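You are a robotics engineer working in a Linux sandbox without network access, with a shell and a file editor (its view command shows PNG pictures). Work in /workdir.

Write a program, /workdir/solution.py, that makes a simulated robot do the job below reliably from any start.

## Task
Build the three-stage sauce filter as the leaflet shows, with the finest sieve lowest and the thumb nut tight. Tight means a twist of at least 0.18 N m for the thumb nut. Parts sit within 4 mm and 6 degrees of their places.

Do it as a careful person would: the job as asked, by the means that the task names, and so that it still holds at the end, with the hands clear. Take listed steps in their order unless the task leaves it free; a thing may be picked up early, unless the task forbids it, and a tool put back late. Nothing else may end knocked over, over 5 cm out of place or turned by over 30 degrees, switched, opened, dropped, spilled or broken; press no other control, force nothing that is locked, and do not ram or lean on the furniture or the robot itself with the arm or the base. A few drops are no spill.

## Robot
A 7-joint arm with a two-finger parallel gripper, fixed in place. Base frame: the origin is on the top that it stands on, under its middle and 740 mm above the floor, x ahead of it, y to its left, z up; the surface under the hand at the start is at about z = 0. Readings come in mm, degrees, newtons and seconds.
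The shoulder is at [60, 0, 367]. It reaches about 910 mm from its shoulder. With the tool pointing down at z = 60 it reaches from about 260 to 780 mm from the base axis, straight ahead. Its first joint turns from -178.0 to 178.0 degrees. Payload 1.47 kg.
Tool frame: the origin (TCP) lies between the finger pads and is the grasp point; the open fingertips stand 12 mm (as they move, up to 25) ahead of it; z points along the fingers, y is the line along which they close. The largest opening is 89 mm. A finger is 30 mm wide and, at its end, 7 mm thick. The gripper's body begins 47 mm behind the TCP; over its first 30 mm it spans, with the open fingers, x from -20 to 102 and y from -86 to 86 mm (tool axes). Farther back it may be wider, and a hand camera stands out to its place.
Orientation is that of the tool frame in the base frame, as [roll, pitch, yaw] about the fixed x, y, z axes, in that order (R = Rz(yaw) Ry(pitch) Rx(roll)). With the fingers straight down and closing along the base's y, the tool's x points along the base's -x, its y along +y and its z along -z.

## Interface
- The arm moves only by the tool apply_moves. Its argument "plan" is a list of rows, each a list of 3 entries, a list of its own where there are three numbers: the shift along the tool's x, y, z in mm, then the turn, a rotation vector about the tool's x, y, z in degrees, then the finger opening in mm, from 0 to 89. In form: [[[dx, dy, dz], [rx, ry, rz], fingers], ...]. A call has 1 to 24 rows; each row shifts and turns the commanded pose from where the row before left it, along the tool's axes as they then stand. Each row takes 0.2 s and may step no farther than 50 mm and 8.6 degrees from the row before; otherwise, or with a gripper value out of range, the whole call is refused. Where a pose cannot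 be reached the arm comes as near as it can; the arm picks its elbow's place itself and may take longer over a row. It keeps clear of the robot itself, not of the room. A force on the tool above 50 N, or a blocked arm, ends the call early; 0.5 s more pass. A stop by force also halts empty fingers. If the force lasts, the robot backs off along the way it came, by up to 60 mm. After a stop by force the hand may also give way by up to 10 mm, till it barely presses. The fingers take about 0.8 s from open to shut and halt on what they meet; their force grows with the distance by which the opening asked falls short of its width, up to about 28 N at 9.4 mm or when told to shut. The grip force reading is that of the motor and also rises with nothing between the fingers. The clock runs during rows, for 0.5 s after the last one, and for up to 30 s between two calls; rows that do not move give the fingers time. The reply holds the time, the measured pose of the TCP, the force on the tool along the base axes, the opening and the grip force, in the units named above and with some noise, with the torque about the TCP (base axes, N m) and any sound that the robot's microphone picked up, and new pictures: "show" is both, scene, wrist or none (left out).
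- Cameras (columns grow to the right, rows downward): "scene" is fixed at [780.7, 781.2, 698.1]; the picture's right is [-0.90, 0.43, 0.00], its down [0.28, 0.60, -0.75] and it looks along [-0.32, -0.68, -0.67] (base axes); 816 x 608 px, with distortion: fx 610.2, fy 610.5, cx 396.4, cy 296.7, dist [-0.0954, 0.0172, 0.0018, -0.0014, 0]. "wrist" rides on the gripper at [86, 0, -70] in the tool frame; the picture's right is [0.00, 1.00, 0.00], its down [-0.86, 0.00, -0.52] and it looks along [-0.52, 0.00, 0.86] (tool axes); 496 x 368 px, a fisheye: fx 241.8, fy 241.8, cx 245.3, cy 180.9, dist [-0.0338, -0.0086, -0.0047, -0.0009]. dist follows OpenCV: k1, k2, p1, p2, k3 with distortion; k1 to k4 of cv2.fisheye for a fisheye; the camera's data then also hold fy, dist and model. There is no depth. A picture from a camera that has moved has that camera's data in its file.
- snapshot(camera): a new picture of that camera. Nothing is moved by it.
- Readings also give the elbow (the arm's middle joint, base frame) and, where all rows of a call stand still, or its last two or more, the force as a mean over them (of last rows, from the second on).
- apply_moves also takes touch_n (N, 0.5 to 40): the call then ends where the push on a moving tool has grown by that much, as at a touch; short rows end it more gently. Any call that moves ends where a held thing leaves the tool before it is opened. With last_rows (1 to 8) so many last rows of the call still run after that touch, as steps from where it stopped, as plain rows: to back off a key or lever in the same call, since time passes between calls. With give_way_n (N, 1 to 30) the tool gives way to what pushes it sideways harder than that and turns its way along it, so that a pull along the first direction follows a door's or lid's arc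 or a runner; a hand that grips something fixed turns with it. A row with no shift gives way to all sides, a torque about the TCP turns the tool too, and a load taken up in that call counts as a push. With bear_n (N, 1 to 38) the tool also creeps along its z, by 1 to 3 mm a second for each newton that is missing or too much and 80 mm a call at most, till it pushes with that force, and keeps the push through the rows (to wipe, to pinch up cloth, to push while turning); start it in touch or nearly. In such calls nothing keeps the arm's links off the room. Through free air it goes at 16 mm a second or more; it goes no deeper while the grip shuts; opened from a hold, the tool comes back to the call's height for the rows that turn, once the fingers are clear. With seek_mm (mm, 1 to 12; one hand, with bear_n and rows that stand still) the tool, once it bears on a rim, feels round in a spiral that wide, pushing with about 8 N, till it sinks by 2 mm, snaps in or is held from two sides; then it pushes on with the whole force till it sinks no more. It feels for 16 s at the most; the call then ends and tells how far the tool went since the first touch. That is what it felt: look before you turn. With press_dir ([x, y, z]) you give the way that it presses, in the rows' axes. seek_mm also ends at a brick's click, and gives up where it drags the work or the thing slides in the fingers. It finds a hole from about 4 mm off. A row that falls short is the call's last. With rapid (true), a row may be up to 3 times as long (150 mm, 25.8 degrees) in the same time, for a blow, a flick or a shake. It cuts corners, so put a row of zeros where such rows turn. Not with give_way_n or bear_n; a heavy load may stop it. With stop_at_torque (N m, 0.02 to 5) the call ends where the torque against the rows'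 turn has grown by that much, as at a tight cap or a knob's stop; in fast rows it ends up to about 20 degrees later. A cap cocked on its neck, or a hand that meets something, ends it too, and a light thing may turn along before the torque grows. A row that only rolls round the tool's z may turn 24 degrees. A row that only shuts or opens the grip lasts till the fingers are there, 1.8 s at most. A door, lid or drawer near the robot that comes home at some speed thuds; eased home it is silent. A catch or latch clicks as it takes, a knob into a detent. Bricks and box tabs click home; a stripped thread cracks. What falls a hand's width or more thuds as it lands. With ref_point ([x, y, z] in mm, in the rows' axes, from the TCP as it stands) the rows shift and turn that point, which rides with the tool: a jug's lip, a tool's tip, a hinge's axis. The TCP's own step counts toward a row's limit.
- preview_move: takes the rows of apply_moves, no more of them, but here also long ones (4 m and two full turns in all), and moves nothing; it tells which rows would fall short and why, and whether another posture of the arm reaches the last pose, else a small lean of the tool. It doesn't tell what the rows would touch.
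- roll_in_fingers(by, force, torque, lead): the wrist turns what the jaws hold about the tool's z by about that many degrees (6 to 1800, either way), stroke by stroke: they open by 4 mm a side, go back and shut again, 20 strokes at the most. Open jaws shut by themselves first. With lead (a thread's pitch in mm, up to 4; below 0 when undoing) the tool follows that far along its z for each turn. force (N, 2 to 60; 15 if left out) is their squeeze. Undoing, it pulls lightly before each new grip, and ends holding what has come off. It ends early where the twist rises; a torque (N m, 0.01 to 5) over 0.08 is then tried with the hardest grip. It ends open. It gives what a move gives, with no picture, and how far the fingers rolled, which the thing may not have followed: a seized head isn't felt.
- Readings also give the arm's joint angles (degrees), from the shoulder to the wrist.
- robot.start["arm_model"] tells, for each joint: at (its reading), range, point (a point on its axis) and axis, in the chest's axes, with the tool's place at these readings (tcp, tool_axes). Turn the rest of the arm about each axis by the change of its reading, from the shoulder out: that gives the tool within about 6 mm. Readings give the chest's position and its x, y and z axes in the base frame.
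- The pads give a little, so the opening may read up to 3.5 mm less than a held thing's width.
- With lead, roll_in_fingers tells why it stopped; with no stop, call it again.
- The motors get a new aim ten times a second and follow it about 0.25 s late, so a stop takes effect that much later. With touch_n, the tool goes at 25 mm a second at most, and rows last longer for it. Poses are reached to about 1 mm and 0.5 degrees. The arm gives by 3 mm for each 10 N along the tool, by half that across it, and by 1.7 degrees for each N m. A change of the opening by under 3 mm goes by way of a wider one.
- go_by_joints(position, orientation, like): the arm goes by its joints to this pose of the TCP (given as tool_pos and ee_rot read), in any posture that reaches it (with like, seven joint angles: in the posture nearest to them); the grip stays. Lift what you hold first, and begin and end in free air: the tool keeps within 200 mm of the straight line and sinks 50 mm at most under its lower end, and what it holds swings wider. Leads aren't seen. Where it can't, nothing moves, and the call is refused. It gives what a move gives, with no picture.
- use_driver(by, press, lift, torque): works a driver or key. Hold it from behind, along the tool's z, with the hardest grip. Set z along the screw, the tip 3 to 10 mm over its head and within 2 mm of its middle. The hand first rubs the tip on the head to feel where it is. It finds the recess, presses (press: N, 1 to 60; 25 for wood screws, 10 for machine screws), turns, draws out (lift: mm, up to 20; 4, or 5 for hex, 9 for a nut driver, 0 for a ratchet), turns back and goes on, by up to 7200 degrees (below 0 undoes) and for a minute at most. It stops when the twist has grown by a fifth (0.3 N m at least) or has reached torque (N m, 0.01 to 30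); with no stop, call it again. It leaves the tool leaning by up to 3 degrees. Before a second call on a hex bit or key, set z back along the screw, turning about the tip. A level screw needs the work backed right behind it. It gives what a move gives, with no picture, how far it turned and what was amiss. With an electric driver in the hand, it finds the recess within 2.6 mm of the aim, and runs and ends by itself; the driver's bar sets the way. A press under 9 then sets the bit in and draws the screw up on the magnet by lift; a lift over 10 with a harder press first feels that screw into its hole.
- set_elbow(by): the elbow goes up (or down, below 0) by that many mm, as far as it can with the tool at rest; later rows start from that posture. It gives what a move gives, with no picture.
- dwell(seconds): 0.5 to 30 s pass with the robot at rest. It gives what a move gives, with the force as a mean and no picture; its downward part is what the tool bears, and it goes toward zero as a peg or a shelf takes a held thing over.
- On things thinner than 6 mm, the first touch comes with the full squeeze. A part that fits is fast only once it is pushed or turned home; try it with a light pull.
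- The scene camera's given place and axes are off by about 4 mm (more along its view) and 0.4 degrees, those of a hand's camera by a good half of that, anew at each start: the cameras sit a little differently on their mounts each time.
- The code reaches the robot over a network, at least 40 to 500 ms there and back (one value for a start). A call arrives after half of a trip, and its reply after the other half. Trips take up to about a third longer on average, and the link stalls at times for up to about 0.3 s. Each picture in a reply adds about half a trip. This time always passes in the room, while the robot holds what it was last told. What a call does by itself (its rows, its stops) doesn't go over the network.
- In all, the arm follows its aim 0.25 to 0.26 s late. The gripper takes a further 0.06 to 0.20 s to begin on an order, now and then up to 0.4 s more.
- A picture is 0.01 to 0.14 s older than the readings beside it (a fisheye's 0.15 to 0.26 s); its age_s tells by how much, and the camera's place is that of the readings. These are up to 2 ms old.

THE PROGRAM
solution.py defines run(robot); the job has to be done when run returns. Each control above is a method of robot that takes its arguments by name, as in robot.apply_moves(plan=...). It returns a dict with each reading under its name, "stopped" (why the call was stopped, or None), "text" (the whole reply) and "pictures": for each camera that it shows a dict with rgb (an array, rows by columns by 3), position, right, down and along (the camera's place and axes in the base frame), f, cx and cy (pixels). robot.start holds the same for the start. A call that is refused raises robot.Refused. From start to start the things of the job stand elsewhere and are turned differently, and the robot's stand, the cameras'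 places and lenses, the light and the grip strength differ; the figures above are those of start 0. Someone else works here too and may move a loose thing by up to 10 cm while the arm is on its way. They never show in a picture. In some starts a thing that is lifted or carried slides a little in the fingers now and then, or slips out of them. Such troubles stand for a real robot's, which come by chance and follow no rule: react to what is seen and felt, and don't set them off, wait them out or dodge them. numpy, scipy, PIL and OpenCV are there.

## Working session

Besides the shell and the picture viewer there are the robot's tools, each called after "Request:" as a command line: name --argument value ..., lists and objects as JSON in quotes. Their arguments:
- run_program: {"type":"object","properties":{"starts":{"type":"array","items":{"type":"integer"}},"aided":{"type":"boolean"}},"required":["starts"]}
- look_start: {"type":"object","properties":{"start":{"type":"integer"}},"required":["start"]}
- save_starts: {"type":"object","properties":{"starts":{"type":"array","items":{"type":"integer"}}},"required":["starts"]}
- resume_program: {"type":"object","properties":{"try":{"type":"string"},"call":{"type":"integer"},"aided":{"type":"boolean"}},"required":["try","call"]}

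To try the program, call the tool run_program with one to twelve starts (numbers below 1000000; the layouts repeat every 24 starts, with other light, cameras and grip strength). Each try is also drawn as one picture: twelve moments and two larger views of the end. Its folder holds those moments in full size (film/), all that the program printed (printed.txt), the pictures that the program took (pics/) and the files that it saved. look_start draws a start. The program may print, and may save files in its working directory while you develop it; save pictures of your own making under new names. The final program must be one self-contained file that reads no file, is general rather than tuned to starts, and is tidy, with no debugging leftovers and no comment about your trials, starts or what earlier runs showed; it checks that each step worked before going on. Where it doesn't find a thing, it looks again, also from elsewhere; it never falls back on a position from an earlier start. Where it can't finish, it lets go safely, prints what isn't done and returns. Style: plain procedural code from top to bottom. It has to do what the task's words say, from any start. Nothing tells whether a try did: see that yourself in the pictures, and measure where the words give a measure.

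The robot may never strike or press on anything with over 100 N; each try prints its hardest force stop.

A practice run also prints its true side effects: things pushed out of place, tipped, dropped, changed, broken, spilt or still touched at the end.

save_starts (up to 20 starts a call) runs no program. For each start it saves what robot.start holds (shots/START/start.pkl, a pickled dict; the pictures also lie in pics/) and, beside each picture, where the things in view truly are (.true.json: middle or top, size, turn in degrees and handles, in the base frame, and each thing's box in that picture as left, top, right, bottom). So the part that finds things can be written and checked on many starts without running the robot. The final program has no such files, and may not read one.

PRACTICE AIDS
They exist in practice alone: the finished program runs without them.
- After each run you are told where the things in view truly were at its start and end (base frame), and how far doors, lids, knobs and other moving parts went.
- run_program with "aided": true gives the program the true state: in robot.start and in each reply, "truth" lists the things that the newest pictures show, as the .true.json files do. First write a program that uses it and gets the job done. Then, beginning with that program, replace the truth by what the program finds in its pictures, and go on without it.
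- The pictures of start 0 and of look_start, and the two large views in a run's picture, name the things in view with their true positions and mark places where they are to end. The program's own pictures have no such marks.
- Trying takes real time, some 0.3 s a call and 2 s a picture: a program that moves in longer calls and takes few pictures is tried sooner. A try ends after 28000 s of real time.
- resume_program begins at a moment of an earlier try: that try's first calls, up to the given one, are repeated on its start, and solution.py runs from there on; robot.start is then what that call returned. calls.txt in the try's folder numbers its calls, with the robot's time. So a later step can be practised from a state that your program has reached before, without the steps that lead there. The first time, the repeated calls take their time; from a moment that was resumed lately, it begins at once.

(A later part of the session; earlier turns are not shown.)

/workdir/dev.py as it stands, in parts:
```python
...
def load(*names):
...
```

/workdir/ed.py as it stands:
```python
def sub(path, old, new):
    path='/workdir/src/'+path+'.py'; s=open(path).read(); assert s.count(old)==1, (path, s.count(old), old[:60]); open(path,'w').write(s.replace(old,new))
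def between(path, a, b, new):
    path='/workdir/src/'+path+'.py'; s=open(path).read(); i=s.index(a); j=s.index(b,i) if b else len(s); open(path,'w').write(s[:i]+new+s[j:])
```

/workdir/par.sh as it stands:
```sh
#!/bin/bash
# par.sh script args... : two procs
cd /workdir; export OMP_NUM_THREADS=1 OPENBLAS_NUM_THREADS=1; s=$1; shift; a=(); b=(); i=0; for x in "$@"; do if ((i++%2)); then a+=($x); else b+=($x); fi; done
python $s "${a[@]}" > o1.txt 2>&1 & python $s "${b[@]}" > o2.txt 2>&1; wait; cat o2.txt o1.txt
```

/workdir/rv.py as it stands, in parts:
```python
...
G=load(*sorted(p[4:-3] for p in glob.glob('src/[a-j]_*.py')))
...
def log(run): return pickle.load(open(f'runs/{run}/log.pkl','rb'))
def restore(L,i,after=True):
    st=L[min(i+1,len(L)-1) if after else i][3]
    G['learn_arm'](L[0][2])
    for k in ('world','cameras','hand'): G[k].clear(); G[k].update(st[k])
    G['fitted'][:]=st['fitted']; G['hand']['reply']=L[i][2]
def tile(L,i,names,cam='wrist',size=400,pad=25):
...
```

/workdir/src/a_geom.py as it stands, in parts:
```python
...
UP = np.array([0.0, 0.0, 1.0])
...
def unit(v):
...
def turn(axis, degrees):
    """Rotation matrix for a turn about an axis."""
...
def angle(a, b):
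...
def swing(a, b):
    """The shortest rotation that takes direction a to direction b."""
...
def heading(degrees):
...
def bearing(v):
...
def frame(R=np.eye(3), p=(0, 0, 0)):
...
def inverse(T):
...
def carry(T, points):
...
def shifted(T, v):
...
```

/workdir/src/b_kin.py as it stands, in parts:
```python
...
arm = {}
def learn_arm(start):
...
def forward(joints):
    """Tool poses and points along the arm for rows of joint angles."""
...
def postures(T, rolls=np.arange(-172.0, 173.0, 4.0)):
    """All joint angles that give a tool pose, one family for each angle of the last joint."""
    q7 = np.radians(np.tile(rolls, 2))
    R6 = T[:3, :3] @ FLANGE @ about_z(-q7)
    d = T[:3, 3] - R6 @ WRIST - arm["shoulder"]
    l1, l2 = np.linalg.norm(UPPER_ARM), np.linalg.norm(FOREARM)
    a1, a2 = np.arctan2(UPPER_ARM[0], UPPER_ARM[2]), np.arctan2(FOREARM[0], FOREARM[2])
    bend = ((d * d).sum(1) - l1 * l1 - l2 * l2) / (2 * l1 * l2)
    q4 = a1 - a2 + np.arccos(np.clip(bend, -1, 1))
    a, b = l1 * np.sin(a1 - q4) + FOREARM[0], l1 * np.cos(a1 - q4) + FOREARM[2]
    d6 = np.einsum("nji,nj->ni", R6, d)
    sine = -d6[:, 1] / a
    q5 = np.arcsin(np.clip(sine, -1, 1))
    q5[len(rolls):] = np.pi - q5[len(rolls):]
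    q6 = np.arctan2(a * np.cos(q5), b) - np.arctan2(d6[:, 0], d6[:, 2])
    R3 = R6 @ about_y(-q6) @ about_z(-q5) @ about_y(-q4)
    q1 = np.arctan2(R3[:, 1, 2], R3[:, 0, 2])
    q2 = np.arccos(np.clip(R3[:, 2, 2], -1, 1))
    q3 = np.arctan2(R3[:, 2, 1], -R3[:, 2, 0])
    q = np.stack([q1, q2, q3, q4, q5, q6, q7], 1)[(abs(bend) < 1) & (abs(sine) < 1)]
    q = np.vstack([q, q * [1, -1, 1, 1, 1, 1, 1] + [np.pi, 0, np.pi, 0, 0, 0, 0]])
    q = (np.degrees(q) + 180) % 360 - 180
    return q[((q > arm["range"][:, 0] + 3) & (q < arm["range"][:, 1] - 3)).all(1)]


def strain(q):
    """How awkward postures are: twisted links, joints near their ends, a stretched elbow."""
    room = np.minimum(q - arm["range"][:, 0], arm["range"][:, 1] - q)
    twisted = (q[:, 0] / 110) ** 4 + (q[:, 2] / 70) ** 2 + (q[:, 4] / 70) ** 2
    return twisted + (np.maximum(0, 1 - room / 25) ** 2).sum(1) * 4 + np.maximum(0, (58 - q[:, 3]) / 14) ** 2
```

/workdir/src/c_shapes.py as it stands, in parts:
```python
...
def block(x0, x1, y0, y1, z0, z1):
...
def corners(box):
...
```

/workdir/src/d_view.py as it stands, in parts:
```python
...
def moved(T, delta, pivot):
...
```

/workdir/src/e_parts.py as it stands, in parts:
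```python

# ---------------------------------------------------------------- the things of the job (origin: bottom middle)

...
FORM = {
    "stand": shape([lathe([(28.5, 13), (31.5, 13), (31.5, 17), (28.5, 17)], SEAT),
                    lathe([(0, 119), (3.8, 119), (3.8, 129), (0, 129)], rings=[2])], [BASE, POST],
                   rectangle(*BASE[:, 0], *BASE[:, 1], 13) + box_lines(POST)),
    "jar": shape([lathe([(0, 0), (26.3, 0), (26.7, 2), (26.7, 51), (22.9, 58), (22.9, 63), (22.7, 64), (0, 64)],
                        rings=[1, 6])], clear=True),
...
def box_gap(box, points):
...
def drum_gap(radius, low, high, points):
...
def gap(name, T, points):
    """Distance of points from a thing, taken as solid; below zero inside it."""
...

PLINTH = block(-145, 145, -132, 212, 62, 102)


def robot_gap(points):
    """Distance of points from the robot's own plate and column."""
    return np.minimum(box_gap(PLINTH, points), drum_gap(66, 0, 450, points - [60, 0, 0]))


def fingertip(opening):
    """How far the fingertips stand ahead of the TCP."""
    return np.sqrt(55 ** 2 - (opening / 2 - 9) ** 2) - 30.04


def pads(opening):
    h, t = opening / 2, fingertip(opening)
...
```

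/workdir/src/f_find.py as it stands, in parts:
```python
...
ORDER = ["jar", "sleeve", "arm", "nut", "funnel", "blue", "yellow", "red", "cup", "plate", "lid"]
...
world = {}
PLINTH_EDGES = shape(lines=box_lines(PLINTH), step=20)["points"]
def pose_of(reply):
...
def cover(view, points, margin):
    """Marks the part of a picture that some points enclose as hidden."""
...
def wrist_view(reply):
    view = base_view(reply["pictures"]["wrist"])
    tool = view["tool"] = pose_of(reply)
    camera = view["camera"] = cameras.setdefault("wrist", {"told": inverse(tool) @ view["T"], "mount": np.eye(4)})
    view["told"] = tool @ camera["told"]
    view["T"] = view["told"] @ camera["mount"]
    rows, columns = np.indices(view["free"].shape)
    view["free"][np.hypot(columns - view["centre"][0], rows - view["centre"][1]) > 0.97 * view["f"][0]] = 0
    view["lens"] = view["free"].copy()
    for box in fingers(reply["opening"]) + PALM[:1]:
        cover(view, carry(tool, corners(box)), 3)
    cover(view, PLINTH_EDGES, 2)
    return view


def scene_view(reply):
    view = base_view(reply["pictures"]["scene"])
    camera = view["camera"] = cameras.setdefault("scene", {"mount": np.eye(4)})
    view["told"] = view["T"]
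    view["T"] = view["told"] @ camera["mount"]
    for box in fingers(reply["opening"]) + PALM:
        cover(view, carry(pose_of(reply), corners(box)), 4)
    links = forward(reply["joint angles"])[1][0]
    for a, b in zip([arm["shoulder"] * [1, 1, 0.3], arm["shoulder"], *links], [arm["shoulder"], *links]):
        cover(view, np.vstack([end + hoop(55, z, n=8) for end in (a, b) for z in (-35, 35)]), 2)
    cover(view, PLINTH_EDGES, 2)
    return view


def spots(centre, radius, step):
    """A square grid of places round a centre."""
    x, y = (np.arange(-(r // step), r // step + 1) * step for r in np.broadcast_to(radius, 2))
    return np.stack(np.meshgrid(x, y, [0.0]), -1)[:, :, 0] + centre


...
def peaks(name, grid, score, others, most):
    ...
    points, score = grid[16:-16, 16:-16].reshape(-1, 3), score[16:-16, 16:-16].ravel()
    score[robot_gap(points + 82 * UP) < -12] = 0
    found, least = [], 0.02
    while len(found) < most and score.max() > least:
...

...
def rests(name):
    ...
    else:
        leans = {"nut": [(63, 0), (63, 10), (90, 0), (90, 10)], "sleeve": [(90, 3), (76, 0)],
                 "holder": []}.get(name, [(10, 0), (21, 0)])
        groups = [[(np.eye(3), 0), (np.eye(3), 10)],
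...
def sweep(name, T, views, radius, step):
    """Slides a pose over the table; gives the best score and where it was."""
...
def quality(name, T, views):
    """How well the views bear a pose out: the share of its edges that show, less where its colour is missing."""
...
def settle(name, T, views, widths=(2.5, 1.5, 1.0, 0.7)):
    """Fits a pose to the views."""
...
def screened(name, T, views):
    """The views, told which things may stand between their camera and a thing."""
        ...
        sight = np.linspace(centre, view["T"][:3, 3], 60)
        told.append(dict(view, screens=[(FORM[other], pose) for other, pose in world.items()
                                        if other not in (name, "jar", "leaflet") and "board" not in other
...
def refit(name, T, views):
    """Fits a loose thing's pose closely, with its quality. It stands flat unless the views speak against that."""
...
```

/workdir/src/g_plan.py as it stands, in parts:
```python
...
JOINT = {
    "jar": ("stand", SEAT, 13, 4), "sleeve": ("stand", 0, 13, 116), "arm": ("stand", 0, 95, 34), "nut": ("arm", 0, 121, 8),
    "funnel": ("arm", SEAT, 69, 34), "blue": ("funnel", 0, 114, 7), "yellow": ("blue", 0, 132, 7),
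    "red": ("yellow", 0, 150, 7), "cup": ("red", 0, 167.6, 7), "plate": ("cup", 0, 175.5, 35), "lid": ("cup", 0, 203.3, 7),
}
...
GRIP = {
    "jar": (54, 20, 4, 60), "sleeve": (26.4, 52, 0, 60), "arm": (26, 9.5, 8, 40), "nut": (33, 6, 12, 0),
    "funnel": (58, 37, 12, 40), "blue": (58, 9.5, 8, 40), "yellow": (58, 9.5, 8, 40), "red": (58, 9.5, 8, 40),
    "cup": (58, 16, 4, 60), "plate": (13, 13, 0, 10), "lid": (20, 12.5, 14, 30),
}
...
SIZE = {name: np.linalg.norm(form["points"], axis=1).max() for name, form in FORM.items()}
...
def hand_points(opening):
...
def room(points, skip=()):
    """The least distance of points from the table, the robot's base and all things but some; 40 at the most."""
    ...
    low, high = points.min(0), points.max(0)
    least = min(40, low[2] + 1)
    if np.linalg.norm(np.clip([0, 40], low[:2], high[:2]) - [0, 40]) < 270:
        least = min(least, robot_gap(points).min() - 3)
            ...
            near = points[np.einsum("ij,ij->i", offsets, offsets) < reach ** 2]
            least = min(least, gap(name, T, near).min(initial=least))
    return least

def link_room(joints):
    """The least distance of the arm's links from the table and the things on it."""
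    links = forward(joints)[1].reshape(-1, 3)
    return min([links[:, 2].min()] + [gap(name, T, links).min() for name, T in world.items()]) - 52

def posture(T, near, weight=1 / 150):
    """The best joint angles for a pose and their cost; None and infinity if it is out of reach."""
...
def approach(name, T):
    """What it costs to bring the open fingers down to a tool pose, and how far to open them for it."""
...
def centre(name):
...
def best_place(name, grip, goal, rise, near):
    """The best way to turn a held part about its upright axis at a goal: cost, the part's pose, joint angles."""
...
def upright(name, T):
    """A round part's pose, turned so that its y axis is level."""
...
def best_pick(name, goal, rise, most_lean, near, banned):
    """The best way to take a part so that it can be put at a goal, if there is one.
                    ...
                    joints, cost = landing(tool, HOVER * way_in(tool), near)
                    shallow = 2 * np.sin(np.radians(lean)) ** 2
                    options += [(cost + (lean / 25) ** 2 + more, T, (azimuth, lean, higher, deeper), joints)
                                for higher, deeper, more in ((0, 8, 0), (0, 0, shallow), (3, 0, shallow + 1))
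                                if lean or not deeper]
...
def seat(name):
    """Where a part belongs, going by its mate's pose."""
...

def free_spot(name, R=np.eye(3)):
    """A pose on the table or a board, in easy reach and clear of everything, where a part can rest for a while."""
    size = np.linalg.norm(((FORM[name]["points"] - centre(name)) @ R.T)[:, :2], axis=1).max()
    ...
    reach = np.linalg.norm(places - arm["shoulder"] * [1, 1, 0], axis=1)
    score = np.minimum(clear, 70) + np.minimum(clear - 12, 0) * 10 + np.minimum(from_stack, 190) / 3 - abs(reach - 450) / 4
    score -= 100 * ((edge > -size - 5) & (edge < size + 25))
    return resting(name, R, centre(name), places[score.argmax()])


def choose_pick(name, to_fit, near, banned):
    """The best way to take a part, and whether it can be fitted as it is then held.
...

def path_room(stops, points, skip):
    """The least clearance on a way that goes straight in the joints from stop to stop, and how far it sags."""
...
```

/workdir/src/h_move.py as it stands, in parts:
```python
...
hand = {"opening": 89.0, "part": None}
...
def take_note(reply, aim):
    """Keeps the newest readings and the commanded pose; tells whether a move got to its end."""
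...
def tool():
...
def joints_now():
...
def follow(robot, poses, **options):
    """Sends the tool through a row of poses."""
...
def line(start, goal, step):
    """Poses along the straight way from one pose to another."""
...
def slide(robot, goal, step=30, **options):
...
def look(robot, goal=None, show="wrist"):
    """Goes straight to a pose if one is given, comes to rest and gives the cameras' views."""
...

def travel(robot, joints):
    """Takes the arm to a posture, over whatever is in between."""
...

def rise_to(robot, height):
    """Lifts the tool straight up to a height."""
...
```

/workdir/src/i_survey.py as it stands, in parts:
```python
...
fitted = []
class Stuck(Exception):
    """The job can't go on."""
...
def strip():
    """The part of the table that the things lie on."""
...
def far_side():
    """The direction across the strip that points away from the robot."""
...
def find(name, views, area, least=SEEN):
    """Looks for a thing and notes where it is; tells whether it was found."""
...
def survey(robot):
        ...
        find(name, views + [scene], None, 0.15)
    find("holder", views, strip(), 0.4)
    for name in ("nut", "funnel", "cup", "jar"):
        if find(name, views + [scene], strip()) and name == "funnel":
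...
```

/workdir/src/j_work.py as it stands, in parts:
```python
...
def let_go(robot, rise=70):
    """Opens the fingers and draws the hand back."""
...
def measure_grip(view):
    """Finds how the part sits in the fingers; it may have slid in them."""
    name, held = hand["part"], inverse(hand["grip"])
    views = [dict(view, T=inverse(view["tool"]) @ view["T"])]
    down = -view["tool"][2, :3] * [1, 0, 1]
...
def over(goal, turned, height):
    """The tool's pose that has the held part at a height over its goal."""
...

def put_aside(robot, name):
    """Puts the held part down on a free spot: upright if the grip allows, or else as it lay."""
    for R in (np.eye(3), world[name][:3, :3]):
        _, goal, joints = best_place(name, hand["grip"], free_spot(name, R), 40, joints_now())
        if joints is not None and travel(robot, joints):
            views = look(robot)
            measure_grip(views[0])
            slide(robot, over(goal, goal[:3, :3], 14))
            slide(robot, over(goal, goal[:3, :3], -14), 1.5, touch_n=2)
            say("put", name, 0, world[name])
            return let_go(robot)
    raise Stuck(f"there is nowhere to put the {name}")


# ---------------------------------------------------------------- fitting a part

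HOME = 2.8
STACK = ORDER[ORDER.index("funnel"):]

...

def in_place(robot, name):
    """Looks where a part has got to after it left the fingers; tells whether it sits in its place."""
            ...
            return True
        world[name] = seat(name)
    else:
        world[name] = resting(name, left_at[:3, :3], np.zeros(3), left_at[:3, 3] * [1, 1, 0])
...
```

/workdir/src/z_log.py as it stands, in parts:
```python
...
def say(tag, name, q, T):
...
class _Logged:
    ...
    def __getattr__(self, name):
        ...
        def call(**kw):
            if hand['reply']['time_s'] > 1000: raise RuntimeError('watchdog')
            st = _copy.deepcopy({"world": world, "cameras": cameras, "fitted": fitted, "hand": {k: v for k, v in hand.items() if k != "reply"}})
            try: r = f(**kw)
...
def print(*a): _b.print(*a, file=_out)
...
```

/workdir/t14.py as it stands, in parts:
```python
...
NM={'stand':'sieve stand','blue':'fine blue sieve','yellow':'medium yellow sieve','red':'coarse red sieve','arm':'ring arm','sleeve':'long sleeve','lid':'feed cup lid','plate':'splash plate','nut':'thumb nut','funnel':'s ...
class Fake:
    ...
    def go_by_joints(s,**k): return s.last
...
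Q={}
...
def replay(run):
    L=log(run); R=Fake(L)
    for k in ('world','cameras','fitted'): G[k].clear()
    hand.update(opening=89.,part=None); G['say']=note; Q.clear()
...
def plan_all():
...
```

View /workdir/my/rv.png

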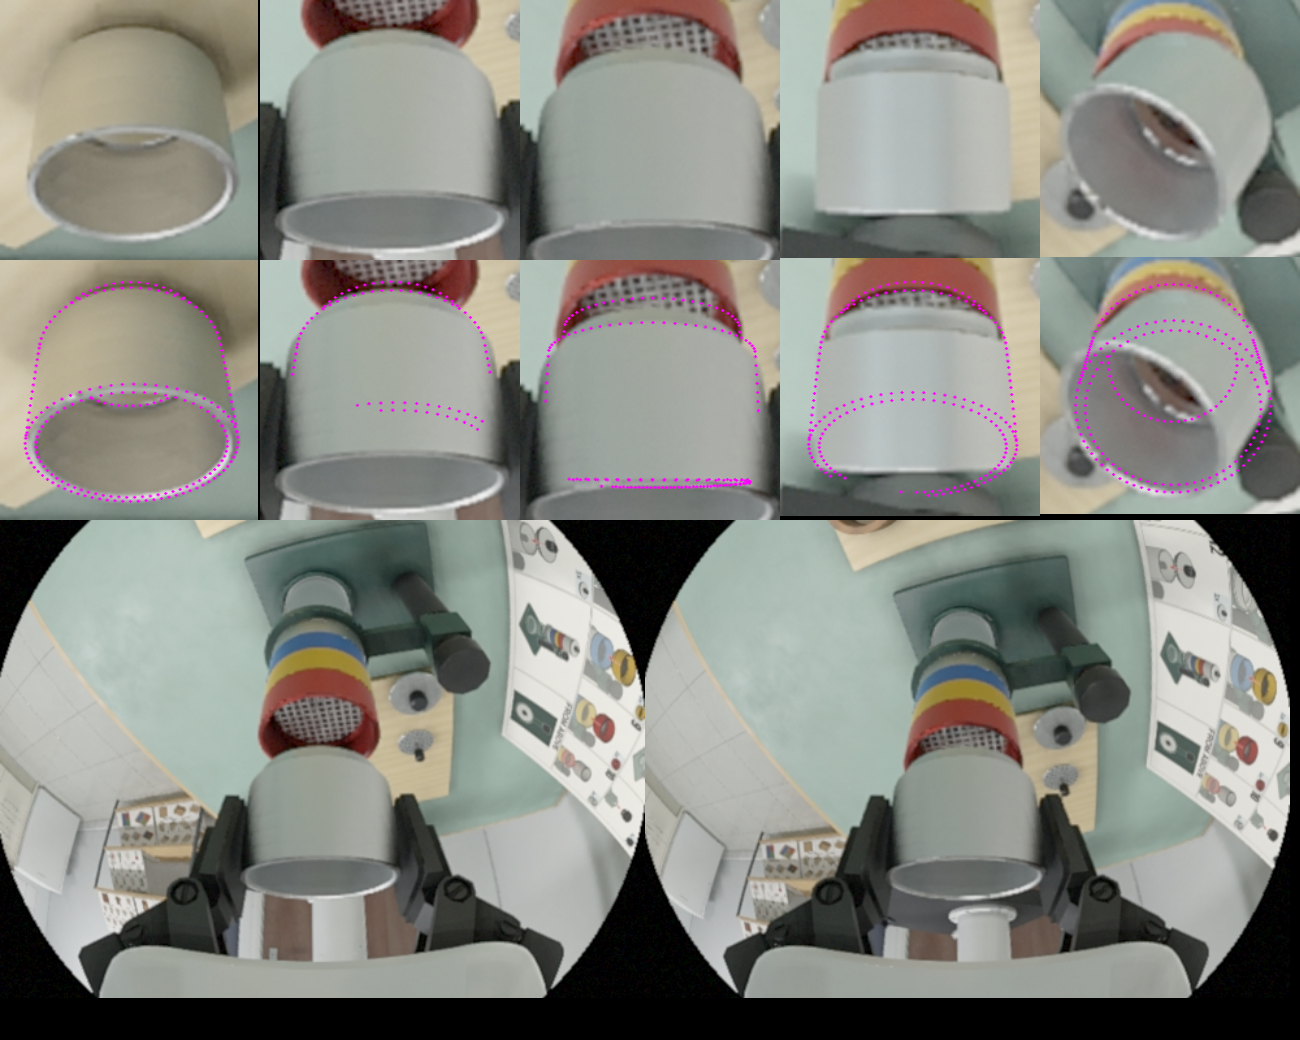

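```bash
cd /workdir; rm -rf src_bak2; cp -r src src_bak2; python - <<'E'
from ed import *
# masks
sub('f_find','''        cover(view, carry(tool, corners(box)), 3)
    cover(view, PLINTH_EDGES, 2)
''','''        cover(view, carry(tool, corners(box)), 3)
    view["nearby"] = view["free"].copy()
    cover(view, PLINTH_EDGES, 2)
''')
sub('f_find','''for z in (-35, 35)]), 2)
    cover(view, PLINTH_EDGES, 2)
    return view
''','''for z in (-35, 35)]), 2)
    view["nearby"] = view["free"].copy()
    cover(view, PLINTH_EDGES, 2)
    return view


def nearby(view):
    """A view for things that are nearer than the robot's plate, which then hides nothing."""
    return dict(view, free=view["nearby"], fields={})
''')
sub('f_find','''        told.append(dict(view, screens=''','''        view = nearby(view) if box_gap(PLINTH, sight).min() > 50 else view
        told.append(dict(view, screens=''')
sub('f_find','''    score[robot_gap(points + 82 * UP) < -12] = 0
''','''    score[(robot_gap(points + 82 * UP) < -12) | (np.linalg.norm(points - arm["shoulder"], axis=1) > 980)] = 0
''')
sub('j_work','''    views = [dict(view, T=inverse(view["tool"]) @ view["T"])]''','''    views = [dict(nearby(view), T=inverse(view["tool"]) @ view["T"])]''')
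# room
sub('e_parts','''PLINTH = block(-145, 145, -132, 212, 62, 102)
''','''PLINTH = block(-145, 145, -132, 212, 62, 102)
WALL = [block(365, 900, -2000, 2000, -100, 2000), block(140, 900, -2000, 2000, 660, 2000)]
table = {}
''')
sub('e_parts','''def robot_gap(points):
    """Distance of points from the robot's own plate and column."""
    return np.minimum(box_gap(PLINTH, points), drum_gap(66, 0, 450, points - [60, 0, 0]))
''','''def robot_gap(points):
    """Distance of points from the robot's own plate and column."""
    return np.minimum(box_gap(PLINTH, points), drum_gap(66, 0, 450, points - [60, 0, 0]))


def fixture_gap(points):
    """Distance of points from the pole on the robot's plate, the wall behind the table and the shelf on it."""
    gaps = [drum_gap(32, 100, 1500, points - [-97, 177, 0])]
    gaps += [box_gap(box, carry(inverse(table["middle"]), points)) for box in WALL if table]
    return np.min(gaps, 0)
''')
sub('b_kin','''    """How awkward postures are: twisted links, joints near their ends, a stretched elbow."""''','''    """How awkward postures are: twisted links, joints near their ends, a stretched or folded elbow or wrist."""''')
sub('b_kin','''    return twisted + (np.maximum(0, 1 - room / 25) ** 2).sum(1) * 4 + np.maximum(0, (58 - q[:, 3]) / 14) ** 2''',
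'''    bent = np.maximum(0, [(58 - q[:, 3]) / 14, (q[:, 3] - 162) / 5, (-25 - q[:, 5]) / 15]) ** 2
    return twisted + (np.maximum(0, 1 - room / 25) ** 2).sum(1) * 4 + bent.sum(0)''')
sub('b_kin','''< arm["range"][:, 1] - 3)).all(1)]''','''< arm["range"][:, 1] - 3)).all(1) & (q[:, 3] < 173)]''')
sub('g_plan','''    least = min(40, low[2] + 1)
''','''    least = min(40, low[2] + 1, fixture_gap(points[::7]).min() - 5)
''')
sub('g_plan','''    """The least distance of the arm's links from the table and the things on it."""
    links = forward(joints)[1].reshape(-1, 3)
    return min([links[:, 2].min()] + [gap(name, T, links).min() for name, T in world.items()]) - 52''','''    """The least distance of the arm's links from the table and all that is round it."""
    links = forward(joints)[1].reshape(-1, 3)
    near = [gap(name, T, links).min() for name, T in world.items()
            if np.linalg.norm(links - T[:3, 3], axis=1).min() < SIZE[name] + 100]
    return min(links[:, 2].min(), fixture_gap(links).min(), *near) - 52''')
between('g_plan','def path_room(',None,'''def leg_room(a, b, points, skip, ends):
    """By how much a way that goes straight in the joints is clear. Less room is asked for near the ends of the route."""
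    q = np.linspace(a, b, int(np.abs(b - a)[:6].max() / 4 + abs(b - a)[6] / 15) + 3)
    poses = forward(q)[0]
    tcp = poses[:, :3, 3]
    stray = np.linalg.norm(tcp - np.linspace(tcp[0], tcp[-1], len(q)), axis=1).max()
    if tcp[:, 2].min() < min(tcp[0, 2], tcp[-1, 2]) - 40 or stray > 170:
        return -np.inf
    least = np.inf
    for joints, T in zip(q[1:], poses[1:]):
        wanted = min(25, *(clear - 3 + 0.15 * np.linalg.norm(T[:3, 3] - place) for place, clear in ends))
        least = min(least, min(link_room(joints), room(carry(T, points), skip)) - wanted)
        if least < -25:
            return -np.inf
    return least


def stopovers(q):
    """Postures near a given one, with the hand lifted, drawn toward the robot or turned more upright."""
    T = forward(q)[0][0]
    out = (T[:3, 3] - arm["shoulder"]) * [1, 1, 0]
    reach, found = np.linalg.norm(out), []
    for R in (T[:3, :3], swing(T[:3, 2], unit(T[:3, 2] - 2 * UP)) @ T[:3, :3]):
        for height in (190, 260, 330, 400):
            for most in (900, 560, 400):
                place = arm["shoulder"] * [1, 1, 0] + unit(out) * np.clip(reach, 270, most) + max(height, T[2, 3]) * UP
                joints, cost = posture(frame(R, place), q, 1 / 45)
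                if cost < 14 and all(np.abs(joints - other).max() > 4 for other in found + [q]):
                    found.append(joints)
    return found


def route(start, end, points, skip):
    """The shortest row of postures that takes the arm to another one clear of everything, or else the clearest."""
    ends = [(T[:3, 3], min(link_room(q), room(carry(T, points), skip))) for q in (start, end) for T in forward(q)[0]]
    if leg_room(start, end, points, skip, ends) >= 0:
        return [end]
    early, halfway, late = (stopovers(start + share * (end - start)) for share in (0, 0.5, 1))
    ways = [[]] + [[q] for q in early + halfway + late] + [[a, b] for a in early for b in halfway + late]
    ways += [[a, b] for a in halfway for b in late] + [[a, b, c] for a in early[::2] for b in halfway[::2] for c in late[::2]]
    ways.sort(key=lambda via: np.linalg.norm(np.diff([start, *via, end], axis=0)[:, :6], axis=1).sum() + 15 * len(via))
    legs, best = {}, (-np.inf, None)
    for via in ways:
        least = np.inf
        for a, b in zip([start, *via], [*via, end]):
            if least > best[0] and (id(a), id(b)) not in legs:
                legs[id(a), id(b)] = leg_room(a, b, points, skip, ends)
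            least = min(least, legs.get((id(a), id(b)), -np.inf))
        best = max(best, (least, [*via, end]), key=lambda one: one[0])
        if best[0] >= 0 or len(legs) > 300:
            break
    say("route", "", best[0], None)
    return best[1]
''')
sub('g_plan','''    score = np.minimum(clear, 70) + np.minimum(clear - 12, 0) * 10 + np.minimum(from_stack, 190) / 3 - abs(reach - 450) / 4
    score -= 100 * ((edge > -size - 5) & (edge < size + 25))
''','''    score = np.minimum(clear, 70) + np.minimum(clear - 12, 0) * 10 + np.minimum(from_stack, 190) / 3 - abs(reach - 450) / 4
    score -= 100 * ((edge > -size - 5) & (edge < size + 25)) + np.linalg.norm(places - world[name][:3, 3], axis=1) / 25
    if "leaflet" in world:
        score += np.minimum(gap("leaflet", world["leaflet"], places + 150 * UP), 220) / 5
''')
between('h_move','def travel(','def rise_to(','''def swing_to(robot, joints):
    """Takes the arm straight to a posture; where the robot finds no way by its joints, the tool is led there."""
    T = forward(joints)[0][0]
    angles = Rotation.from_matrix(T[:3, :3]).as_euler("xyz", degrees=True)
    try:
        return take_note(robot.go_by_joints(position=T[:3, 3].tolist(), orientation=angles.tolist(),
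                                            like=joints.tolist()), T)
    except robot.Refused:
        way = forward(np.linspace(joints_now(), joints, int(np.abs(joints - joints_now()).max() / 3) + 2))[0]
        return follow(robot, [pose for a, b in zip([hand["aim"], *way[1:]], way[1:]) for pose in line(a, b, 40)])


def travel(robot, joints):
    """Takes the arm to a posture, over and round whatever is in between; tells whether it got there."""
    points, name = hand_points(hand["reply"]["opening"]), hand["part"]
    if name:
        points = np.vstack([points, carry(inverse(hand["grip"]), FORM[name]["points"][::4])])
    way = route(joints_now(), joints, points, [name])
    return way is not None and all(swing_to(robot, q) for q in way)


''')
sub('i_survey','''    find("holder", views, strip(), 0.4)
''','''    across = [world[name][:3, 0] for name in ("stand", "leaflet", "left board", "right board") if name in world]
    skew = np.median([(bearing(way) - bearing(far_side()) + 90) % 180 - 90 for way in across])
    table["middle"] = frame(turn(UP, bearing(far_side()) + skew), strip()[0][:3, 3])
    find("holder", views, strip(), 0.4)
''')
E
sed -i 's/{"world": world, "cameras": cameras,/{"world": world, "table": table, "cameras": cameras,/' src/z_log.py
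python - <<'E'
s=open('/workdir/rv.py').read()
s=s.replace("""    G['fitted'][:]=st['fitted']""","""    G['table'].clear(); G['table'].update(st.get('table',{}))
    if 'table' not in st and 'leaflet' in G['world']:
        fs=G['far_side'](); skew=np.median([(bearing(G['world'][n][:3,0])-bearing(fs)+90)%180-90 for n in ("stand","leaflet","left board","right board") if n in G['world']])
        G['table']['middle']=frame(turn(UP,bearing(fs)+skew),G['strip']()[0][:3,3])
    G['fitted'][:]=st['fitted']""")
open('/workdir/rv.py','w').write(s)
E
sed -i "s/for k in ('world','cameras','fitted'): G\[k\].clear()/for k in ('world','cameras','fitted','table'): G[k].clear()/" t14.py
cat > t27.py <<'E'
# replay every logged travel with the present router
from t14 import *
for run in sys.argv[1:]:
    L=log(run); out=[]; n=0; tt=[]; nv=[]
    i=1
    while i<len(L):
        if L[i][0]!='go_by_joints': i+=1; continue
        j=i
        while j+1<len(L) and L[j+1][0]=='go_by_joints': j+=1
        k=i-1
        while 'refused' in L[k][2]: k-=1
        restore(L,i,after=False); hand['reply']=L[k][2]
        if 'leaflet' in world:
            pts,name=hand_points(hand['reply']['opening']),hand['part']
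            if name: pts=np.vstack([pts,carry(inverse(hand['grip']),FORM[name]['points'][::4])])
            G['say']=note; Q.clear(); t0=time.time(); end=np.array(L[j][1]['like'])
            w=route(joints_now(),end,pts,[name]); tt.append(time.time()-t0); nv.append(len(w or []))
            if w is None or Q.get('',0)<0 or len(w)>2 or tt[-1]>2: out.append(f"#{i} {name} {Q.get('',0):.0f} {tt[-1]:.1f}s {tool()[:3,3].round()} "+('NONE' if w is None else ' '.join(str(forward(q)[0][0][:3,3].round()) for q in w)))
        i=j+1
    print(run,len(tt),f'{sum(tt):.0f}s',np.bincount(nv)); [print('   ',o) for o in out]
E
./par.sh t27.py 013_start47 013_start28 013_start32 013_start26 013_start29 013_start31 013_start33 013_start46
```

```text
013_start47 21 1s [ 0 13  8]
013_start32 45 3s [ 0 32 13]
013_start29 41 3s [ 0 27 14]
013_start33 23 3s [ 0  9 14]
013_start28 34 3s [ 1 20 10  3]
    #48 sleeve -inf 0.1s [ 562. -312.  474.] NONE
    #50 sleeve -3 0.1s [ 474. -493.  663.] [ 421. -429.  663.] [  94. -401.  190.] [  94. -401.  103.]
    #59 None 6 0.2s [  96. -396.  143.] [  96. -397.  190.] [  87. -399.  190.] [  89. -422.  180.]
    #88 arm 3 0.4s [393. -23. 122.] [393. -23. 330.] [ 399. -187.  330.] [ 318. -349.  188.]
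013_start26 26 3s [ 0 12 14]
013_start31 23 2s [ 0 10 13]
013_start46 30 3s [ 0 15 15]
```

```bash
cd /workdir; ls my/world_*; cat > t28.py <<'E'
# plan check from the state after the survey
from t14 import *
import os
def after_survey(run):
    L=log(run)
    if os.path.exists(f'my/world_{run}.pkl'):
        w,c=pickle.load(open(f'my/world_{run}.pkl','rb')); learn_arm(L[0][2]); world.clear(); world.update(w)
        fs=far_side(); skew=np.median([(bearing(world[n][:3,0])-bearing(fs)+90)%180-90 for n in ("stand","leaflet","left board","right board") if n in world])
        table['middle']=frame(turn(UP,bearing(fs)+skew),strip()[0][:3,3])
    else:
        i=next(i for i,e in enumerate(L) if e[3] and 'jar' in e[3]['world']); restore(L,i-1)
    fitted.clear(); return L
if __name__=='__main__':
  for run in sys.argv[1:]:
    after_survey(run); print(run,int(run.split('start')[1])%24,f"wall {bearing(table['middle'][:3,0]):.0f}",plan_all(),flush=True)
E
./par.sh t28.py 009_start{0,1,6,10,13,14,16} 010_start3 011_start{12,17,18} 012_start{35,43} 013_start{26,28,29,31,32,33,46,47}
```

```text
my/world_009_start1.pkl
my/world_009_start10.pkl
my/world_009_start11.pkl
my/world_009_start13.pkl
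my/world_009_start14.pkl
my/world_009_start16.pkl
my/world_009_start19.pkl
my/world_009_start4.pkl
my/world_009_start6.pkl
my/world_009_start8.pkl
my/world_010_start3.pkl
my/world_011_start0.pkl
my/world_011_start12.pkl
my/world_011_start17.pkl
my/world_011_start18.pkl
Traceback (most recent call last):
  File "/workdir/t28.py", line 15, in <module>
    after_survey(run); print(run,int(run.split('start')[1])%24,f"wall {bearing(table['middle'][:3,0]):.0f}",plan_all(),flush=True)
    ~~~~~~~~~~~~^^^^^
  File "/workdir/t28.py", line 11, in after_survey
    i=next(i for i,e in enumerate(L) if e[3] and 'jar' in e[3]['world']); restore(L,i-1)
  File "/workdir/t28.py", line 11, in <genexpr>
    i=next(i for i,e in enumerate(L) if e[3] and 'jar' in e[3]['world']); restore(L,i-1)
                                        ~^^^
IndexError: tuple index out of range
009_start1 1 wall -46 8s
009_start10 10 wall 45 10s, CLEAR sleeve 16, CLEAR nut 17
009_start14 14 wall -44 10s
010_start3 3 wall -43 9s
011_start17 17 wall 46 8s
012_start35 11 wall -45 8s, CLEAR sleeve 19
013_start26 2 wall -45 9s
013_start29 5 wall 45 8s
013_start32 8 wall -43 10s, CLEAR nut 31
013_start46 22 wall -45 11s, nut 13 aside
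```

```bash
cd /workdir; ./par.sh t28.py 011_start0 009_start{6,13,16} 011_start{12,18} 012_start43 013_start{28,31,33,47}
```

```text
011_start0 0 wall -45 12s
009_start13 13 wall 48 12s, sleeve 10
011_start12 12 wall -44 10s
012_start43 19 wall -46 9s, CLEAR nut 15
013_start31 7 wall -44 10s
013_start47 23 wall 44 9s, plate 12 aside
009_start6 6 wall -48 12s, nut 13 aside
009_start16 16 wall -45 11s, sleeve 7
011_start18 18 wall -46 9s
013_start28 4 wall 1 12s, sleeve 16, plate 10 aside
013_start33 9 wall -46 8s
```

```bash
cd /workdir; cat > t29.py <<'E'
from t28 import *
for a in sys.argv[1:]:
    run,n=a.split(':'); after_survey(run); q=np.array([0,0,0,110,0,60,0.])
    for m in ORDER[:ORDER.index(n)]:
        if a.endswith('sleeve') or n!='nut' or '32' not in run: world[m]=seat(m)
    print(a,world[n][:3,3].round(),'axis',world[n][:3,2].round(2))
    for tag,goal,rise,ml in (('direct',seat(n),JOINT[n][3]+25,GRIP[n][3]),('aside',free_spot(n),40,60),('lay',None,40,100)):
        c,T,g,j=best_pick(n,goal,rise,ml,q,[])
        if T is None: print('   ',tag,'none'); continue
        tl=T@g; pj=best_place(n,g,goal,rise,q) if goal is not None else (0,None,np.zeros(7))
        print('   ',tag,f'{c:.1f}','tool z',tl[:3,2].round(2),'hi',j.round(),'lo',posture(tl,j,1/60)[0].round(),'appr',np.round(approach(n,tl),1),'place',f'{pj[0]:.1f}',pj[2].round(), None if goal is None else goal[:3,3].round())
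E
python t29.py 013_start28:sleeve 009_start13:sleeve 009_start16:sleeve 013_start32:nut 013_start47:plate
```

```text
013_start28:sleeve [ 160. -251.   13.] axis [-0.04 -1.   -0.01]
    direct 16.3 tool z [-0.02 -0.49 -0.87] hi [ 47.  36. -77. 165. 133.  10. -64.] lo [ 38.  66. -51. 160. 148.  31. -52.] appr [ 1.3 46.4] place 1.4 [-55.  61.  -2.  50.   5. 128.   4.] [ 318. -349.   13.]
    aside 17.1 tool z [-0.02 -0.49 -0.87] hi [ 47.  36. -77. 165. 133.  10. -64.] lo [ 39.  65. -50. 160. 149.  31. -52.] appr [ 1.  46.4] place 1.5 [-80.  66. -13.  63.  11. 113.  -4.] [  88. -408.    0.]
    lay 14.5 tool z [ 0.26  0.17 -0.95] hi [-56.   4. -29. 152.  30.  37. -20.] lo [-69.  23.  -8. 147.  53.  26. -36.] appr [ 1.5 46.4] place 0.0 [0. 0. 0. 0. 0. 0. 0.] None
009_start13:sleeve [ 378. -106.   12.] axis [ 0.7  -0.65  0.29]
    direct 10.3 tool z [-0.5   0.46 -0.73] hi [-25.  36.  -4. 102.  12.  84.   8.] lo [-28.  48.  -0. 100.  10.  75.   8.] appr [ 7.5 34.4] place 0.9 [ -2.  19. -10. 111. -18.  74. 144.] [ 463. -171.   13.]
    aside 9.7 tool z [-0.5   0.46 -0.73] hi [-25.  36.  -4. 102.  12.  84.   8.] lo [-28.  48.  -0. 100.  10.  75.   8.] appr [ 7.5 34.4] place 0.3 [-31.  20.  -7. 155.   4. -25.   4.] [ 407. -296.    0.]
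    lay 9.4 tool z [-0.5   0.46 -0.73] hi [-25.  36.  -4. 102.  12.  84.   8.] lo [-28.  48.  -0. 100.  10.  75.   8.] appr [ 7.5 34.4] place 0.0 [0. 0. 0. 0. 0. 0. 0.] None
009_start16:sleeve [509. 117.  13.] axis [-0.69 -0.67  0.28]
    direct 6.8 tool z [-0.6  -0.58 -0.56] hi [ 40.  62. -26.  69.  -1. 103. 152.] lo [ 40.  75. -28.  63.   6.  99. 152.] appr [ 0.6 46.4] place 0.5 [ 21.  30.  -2.  99. -18.  97. -20.] [440.  33.  13.]
    aside 6.5 tool z [-0.6  -0.58 -0.56] hi [ 40.  62. -26.  69.  -1. 103. 152.] lo [ 40.  75. -28.  63.   6.  99. 152.] appr [ 0.6 46.4] place 0.2 [ 42.  61.   3.  64.  -3. 104.   0.] [389. 303.   0.]
    lay 6.3 tool z [-0.6  -0.58 -0.56] hi [ 40.  62. -26.  69.  -1. 103. 152.] lo [ 40.  75. -28.  63.   6.  99. 152.] appr [ 0.6 46.4] place 0.0 [0. 0. 0. 0. 0. 0. 0.] None
013_start32:nut [639. 230.  16.] axis [ 0.78 -0.62 -0.01]
    direct none
    aside none
    lay 11.4 tool z [-0.15  0.12 -0.98] hi [  15.   50.    4.   74.    7.   61. -128.] lo [  13.   61.    6.   72.    4.   53. -128.] appr [ 1. 53.] place 0.0 [0. 0. 0. 0. 0. 0. 0.] None
013_start47:plate [ 793. -313.    5.] axis [0.14 0.16 0.98]
    direct none
    aside 3.8 tool z [ 0.36 -0.25 -0.9 ] hi [-16.  64.  -7.  62.  -1.  30.  -8.] lo [-19.  78.  -6.  49.  -2.  28.  -8.] appr [ 1. 33.] place 1.2 [-20.  42. -18. 105.  -6.  60. 148.] [ 386. -319.    0.]
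    lay 2.5 tool z [ 0.36 -0.25 -0.9 ] hi [-16.  64.  -7.  62.  -1.  30.  -8.] lo [-19.  78.  -6.  49.  -2.  28.  -8.] appr [ 1. 33.] place 0.0 [0. 0. 0. 0. 0. 0. 0.] None
```

```bash
cd /workdir; python - <<'E'
from ed import *
sub('b_kin','''    bent = np.maximum(0, [(58 - q[:, 3]) / 14, (q[:, 3] - 162) / 5, (-25 - q[:, 5]) / 15]) ** 2
''','''    bent = np.maximum(0, [(58 - q[:, 3]) / 14, (q[:, 3] - 162) / 5, (abs(q[:, 4]) - 90) / 12, (-25 - q[:, 5]) / 15]) ** 2
''')
sub('g_plan','''            least = min(least, gap(name, T, near).min(initial=least))
''','''            bore = -drum_gap(26, 9, 99, carry(inverse(T), near)) if name == "cup" else -np.inf
            least = min(least, np.maximum(gap(name, T, near), bore).min(initial=least))
''')
sub('g_plan','''                    shallow = 2 * np.sin(np.radians(lean)) ** 2
                    options += [(cost + (lean / 25) ** 2 + more,''','''                    shallow = 2 * np.sin(np.radians(lean)) ** 2
                    slant = angle(tool[:3, 2], -UP) if goal is None else lean
                    options += [(cost + (slant / 25) ** 2 + more,''')
sub('g_plan','''def free_spot(name, R=np.eye(3)):
    """A pose on the table or a board, in easy reach and clear of everything, where a part can rest for a while."""''','''def free_spot(name, R=np.eye(3), tried=()):
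    """A pose on the table or a board, in easy reach and clear of everything, where a part can rest for a while."""''')
sub('g_plan','''    if "leaflet" in world:
        score +=''','''    for T in tried:
        score -= 200 * (np.linalg.norm((places - T[:3, 3])[:, :2], axis=1) < 100)
    if "leaflet" in world:
        score +=''')
between('j_work','def put_aside(','# ------','''def put_aside(robot, name):
    """Puts the held part down on a free spot: upright if the grip allows, or else as it lay."""
    tried, lay = [], world[name][:3, :3]
    for _ in range(4):
        spot = [free_spot(name, R, tried) for R in (np.eye(3), lay)]
        ways = [best_place(name, hand["grip"], T, 40, joints_now()) for T in spot]
        _, goal, joints = ways[0] if ways[0][0] < ways[1][0] + 12 else ways[1]
        if joints is not None and travel(robot, joints):
            measure_grip(look(robot)[0])
            slide(robot, over(goal, goal[:3, :3], 14))
            slide(robot, over(goal, goal[:3, :3], -14), 1.5, touch_n=2)
            say("put", name, 0, world[name])
            return let_go(robot)
        tried += spot
    raise Stuck(f"there is nowhere to put the {name}")


''')
sub('j_work','''def in_place(robot, name):''','''def perched(name, views):
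    """The likeliest pose for a part that has come to rest askew on its mate."""
    views, pivot = screened(name, seat(name), views), carry(seat(name), centre(name))
    guesses = [moved(seat(name), np.r_[0, 0, 4, tilt * heading(a)], pivot) for tilt in (10, 20, 32) for a in range(0, 360, 45)]
    guesses += [shifted(seat(name), z * UP) for z in range(0, JOINT[name][3] + 4, 4)]
    tries = sorted((sweep(name, T, views, 9, 3) for T in guesses), key=lambda one: -one[0])
    poses = [settle(name, T, views, (4, 2.5, 1.5, 1.0, 0.7)) for _, T in tries[:5]]
    return max(poses, key=lambda T: quality(name, T, views))


def in_place(robot, name):''')
sub('j_work','''        world[name] = seat(name)
    else:''','''        world[name] = perched(name, views)
    else:''')
sub('f_find','''"sleeve": [(90, 3), (76, 0)],
                 "holder": []}''','''"sleeve": [(90, 3), (76, 0)],
                 "funnel": [(10, 0), (21, 0), (56, 0), (56, 10)], "holder": []}''')
E
python t29.py 013_start28:sleeve; cat > t30.py <<'E'
# re-run measure_grip on logged pictures, compare with truth
from t14 import *
import re
for run in sys.argv[1:]:
    L=log(run); out=[]
    for m in re.finditer(r'#(\d+) t\d+ grip (\w+)',open(f'runs/{run}/out.txt').read()):
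        i,n=int(m[1]),m[2]; restore(L,i,after=False); hand['reply']=L[i][2]; G['say']=note
        old=hand['grip'].copy(); measure_grip(wrist_view(L[i][2])); t={t['name']:t for t in L[i][2].get('truth',[])}.get(NM[n])
        if t is None: continue
        p=FORM[n]['points']; c=carry(world[n],(p.max(0)+p.min(0)*[1,1,0])/2); e=np.linalg.norm(c-t['centre']); a=angle(world[n][:3,2],UP)
        da=min(abs(a-t['tilt']),abs(180-a-t['tilt']))
        if e>2 or da>2 or Q[n]<.42: out.append(f"#{i} {n} q{Q[n]:.2f} e{e:.1f} {a:.0f}/{t['tilt']}")
    print(run,' | '.join(out),flush=True)
E
./par.sh t30.py 012_start{35,43} 013_start{26,28,29,31,32,33,46,47}; python - <<'E'
from t14 import *
L=log('013_start32'); restore(L,186); vs=[wrist_view(L[i][2]) for i in (186,189)]
t0=time.time(); T=perched('cup',vs); print(time.time()-t0,quality('cup',T,vs),carry(T,centre('cup')),angle(T[:3,2],UP)); world['cup']=T
print(refit('cup',T,vs[1:])[0]); print(choose_pick('cup',True,joints_now(),[]))
E
```

```text
013_start28:sleeve [ 160. -251.   13.] axis [-0.04 -1.   -0.01]
    direct 18.4 tool z [ 0.24  0.5  -0.83] hi [-74.  19. -13. 133.  22.  62. -16.] lo [-74.  33.  -9. 129.  29.  51. -20.] appr [ 9.4 34.4] place 1.3 [ -77.   52.   16.   71.   14.  113. -152.] [ 318. -349.   13.]
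    aside 17.8 tool z [ 0.24  0.5  -0.83] hi [-74.  19. -13. 133.  22.  62. -16.] lo [-74.  33.  -9. 129.  29.  51. -20.] appr [ 9.4 34.4] place 0.7 [-47.  53. -24.  93. -16.  86. 148.] [  88. -408.    0.]
    lay 4.8 tool z [ 0.26  0.17 -0.95] hi [-56.   4. -29. 152.  30.  37. -20.] lo [-69.  23.  -8. 147.  53.  26. -36.] appr [ 1.5 46.4] place 0.0 [0. 0. 0. 0. 0. 0. 0.] None
012_start35 #94 nut q0.44 e0.8 0/3 | #95 nut q0.40 e1.1 0/2 | #102 nut q0.46 e0.8 1/4 | #103 nut q0.36 e0.9 1/4 | #207 lid q0.47 e2.7 3/0 | #208 lid q0.51 e2.9 0/3
013_start26 #18 jar q0.58 e2.1 0/0 | #19 jar q0.57 e3.0 0/0 | #78 nut q0.40 e0.5 0/0
013_start29 #21 jar q0.47 e1.5 0/5 | #140 funnel q0.49 e4.0 1/1 | #141 funnel q0.51 e3.1 0/1 | #145 funnel q0.50 e3.2 1/2 | #146 funnel q0.49 e2.4 0/1 | #205 cup q0.65 e2.6 0/1 | #221 plate q0.38 e0.5 0/0 | #243 lid q0.43 e2.0 1/0
013_start32 #20 nut q0.46 e2.9 89/94 | #85 nut q0.48 e2.7 3/5
013_start46 #68 nut q0.59 e3.4 1/2
012_start43 #77 nut q0.37 e2.1 0/0 | #78 nut q0.37 e3.1 1/1 | #85 nut q0.39 e2.2 1/6 | #86 nut q0.37 e2.6 0/6 | #93 nut q0.44 e1.5 1/6 | #94 nut q0.35 e1.7 1/6 | #173 cup q0.54 e2.2 13/12
013_start28 #20 jar q0.58 e2.2 2/1 | #21 jar q0.63 e2.1 0/4 | #25 jar q0.66 e2.8 0/4 | #26 jar q0.64 e2.2 0/4 | #54 sleeve q0.40 e8.8 11/151 | #106 nut q0.51 e0.1 1/4
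013_start31 
013_start33 #18 jar q0.64 e2.5 0/1 | #19 jar q0.63 e2.2 0/0 | #64 nut q0.39 e0.5 0/1 | #176 lid q0.56 e2.1 0/0 | #177 lid q0.55 e0.8 11/0 | #181 lid q0.52 e0.4 0/11 | #182 lid q0.57 e1.2 0/11
013_start47 #17 jar q0.52 e2.1 2/2 | #18 jar q0.59 e2.4 0/4 | #22 jar q0.54 e1.5 0/4 | #23 jar q0.61 e2.0 0/4
0.29547619819641113 0.595193946796098 [466.52 255.65 193.2 ] 29.462635842840704
0.5922863191462936
((np.float64(1.3232783226010758), array([[ -0.77,   0.46,  -0.44, 475.89],
       [ -0.4 ,  -0.89,  -0.23, 260.48],
       [ -0.49,   0.  ,   0.87, 174.53],
       [  0.  ,   0.  ,   0.  ,   1.  ]]), array([[-0.98,  0.  ,  0.17, -2.29],
       [ 0.  ,  1.  , -0.  ,  0.  ],
       [-0.17,  0.  , -0.98, 37.57],
       [ 0.  ,  0.  ,  0.  ,  1.  ]]), array([ 32.35,  -8.57,   0.31, 138.03,  -3.38,  31.21,   8.  ])), True)
```

```bash
cd /workdir; cat > t31.py <<'E'
# true change of the grip since the fingers shut
from t14 import *
import re
for run in sys.argv[1:]:
    L=log(run); out=[]; txt=open(f'runs/{run}/out.txt').read()
    for m in re.finditer(r'#(\d+) t\d+ shut (\w+)',txt):
        i,n=int(m[1]),m[2]; restore(L,i)
        if not hand['part']: continue
        g=hand['grip'].copy(); p=FORM[n]['points']; c0=(p.max(0)+p.min(0)*[1,1,0])/2; row=[]; big=False; touched=''
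        for j in range(i+1,len(L)):
            if L[j][3]['hand']['part']!=n: break
            r=L[j][2]
            if r.get('stopped'): touched='T'
            if 'wrist' not in r.get('pictures',{}): continue
            t={t['name']:t for t in r.get('truth',[])}.get(NM[n])
            if t is None: continue
            T=pose_of(r)@inverse(g); e=pose_of(r)[:3,:3].T@(t['centre']-carry(T,c0)); a=angle(T[:3,2],UP); tt=t['tilt']
            if abs(180-a-tt)<abs(a-tt): tt=180-tt
            row.append(f"{touched}{j}:{e[0]:.0f},{e[2]:.0f} {a:.0f}/{tt}"); big|=np.linalg.norm(e)>2.5 or abs(a-tt)>2.5
        if big: out.append(f"   {n} lean {angle(g[:3,2],-UP):.0f}: "+'  '.join(row))
    print(run); print('\n'.join(out),flush=True)
E
./par.sh t31.py 012_start{35,43} 013_start{26,28,29,31,32,33,46,47} 011_start{12,17,18}
```

```text
012_start35
   nut lean 0: 94:1,-1 0/3  95:1,-1 1/2  T102:1,-0 1/4  T103:1,-1 1/4
013_start26

013_start29
   funnel lean 0: 140:2,5 0/1  141:1,5 0/1  T145:1,6 1/2  T146:1,5 0/1
013_start32
   nut lean 80: 20:-1,4 89/86
   nut lean 40: 85:-2,7 0/5
013_start46
   nut lean 40: 68:-2,4 0/2
   funnel lean 0: 103:1,6 0/1  104:2,6 1/0
011_start12
   arm lean 0: 57:-0,5 0/0  58:0,5 0/0
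   nut lean 0: 81:-2,-1 0/2  82:-2,-1 1/2
011_start18

012_start43
   nut lean 40: 20:1,0 0/3
   nut lean 0: 77:-2,-0 0/0  78:-1,-0 1/1  T85:-2,0 1/6  T86:-2,0 1/6  T93:-4,0 1/6  T94:-4,1 1/6
013_start28
   sleeve lean 60: T54:3,-8 0/29
   arm lean 0: 90:1,3 0/0  91:0,3 0/0
   nut lean 0: 105:1,-1 0/0  106:0,0 0/4
013_start31

013_start33
   jar lean 20: 18:-2,2 0/1  19:-2,1 0/0
013_start47
   cup lean 20: 146:-1,3 0/1  147:-2,3 0/1
011_start17
   jar lean 30: 18:-1,3 0/1  19:-1,3 0/1  T23:-1,3 1/1  T27:-1,3 1/0  T32:-1,4 1/1
   jar lean 0: 72:0,-3 0/1  73:0,-3 1/1  T78:1,-4 1/0  T83:1,-4 1/0  T89:0,-3 2/0
   jar lean 0: 101:1,-3 0/2  102:1,-3 1/1  T107:1,-3 1/1  T111:1,-3 1/0  T117:1,-3 1/0
   jar lean 0: 129:1,-2 0/1  130:1,-3 0/1  T135:1,-3 1/0  T140:1,-3 1/0  T146:1,-3 1/0
   jar lean 0: 158:0,-3 0/1  159:1,-3 1/1  T164:1,-3 1/0  T169:1,-3 1/1  T175:1,-3 2/0
```

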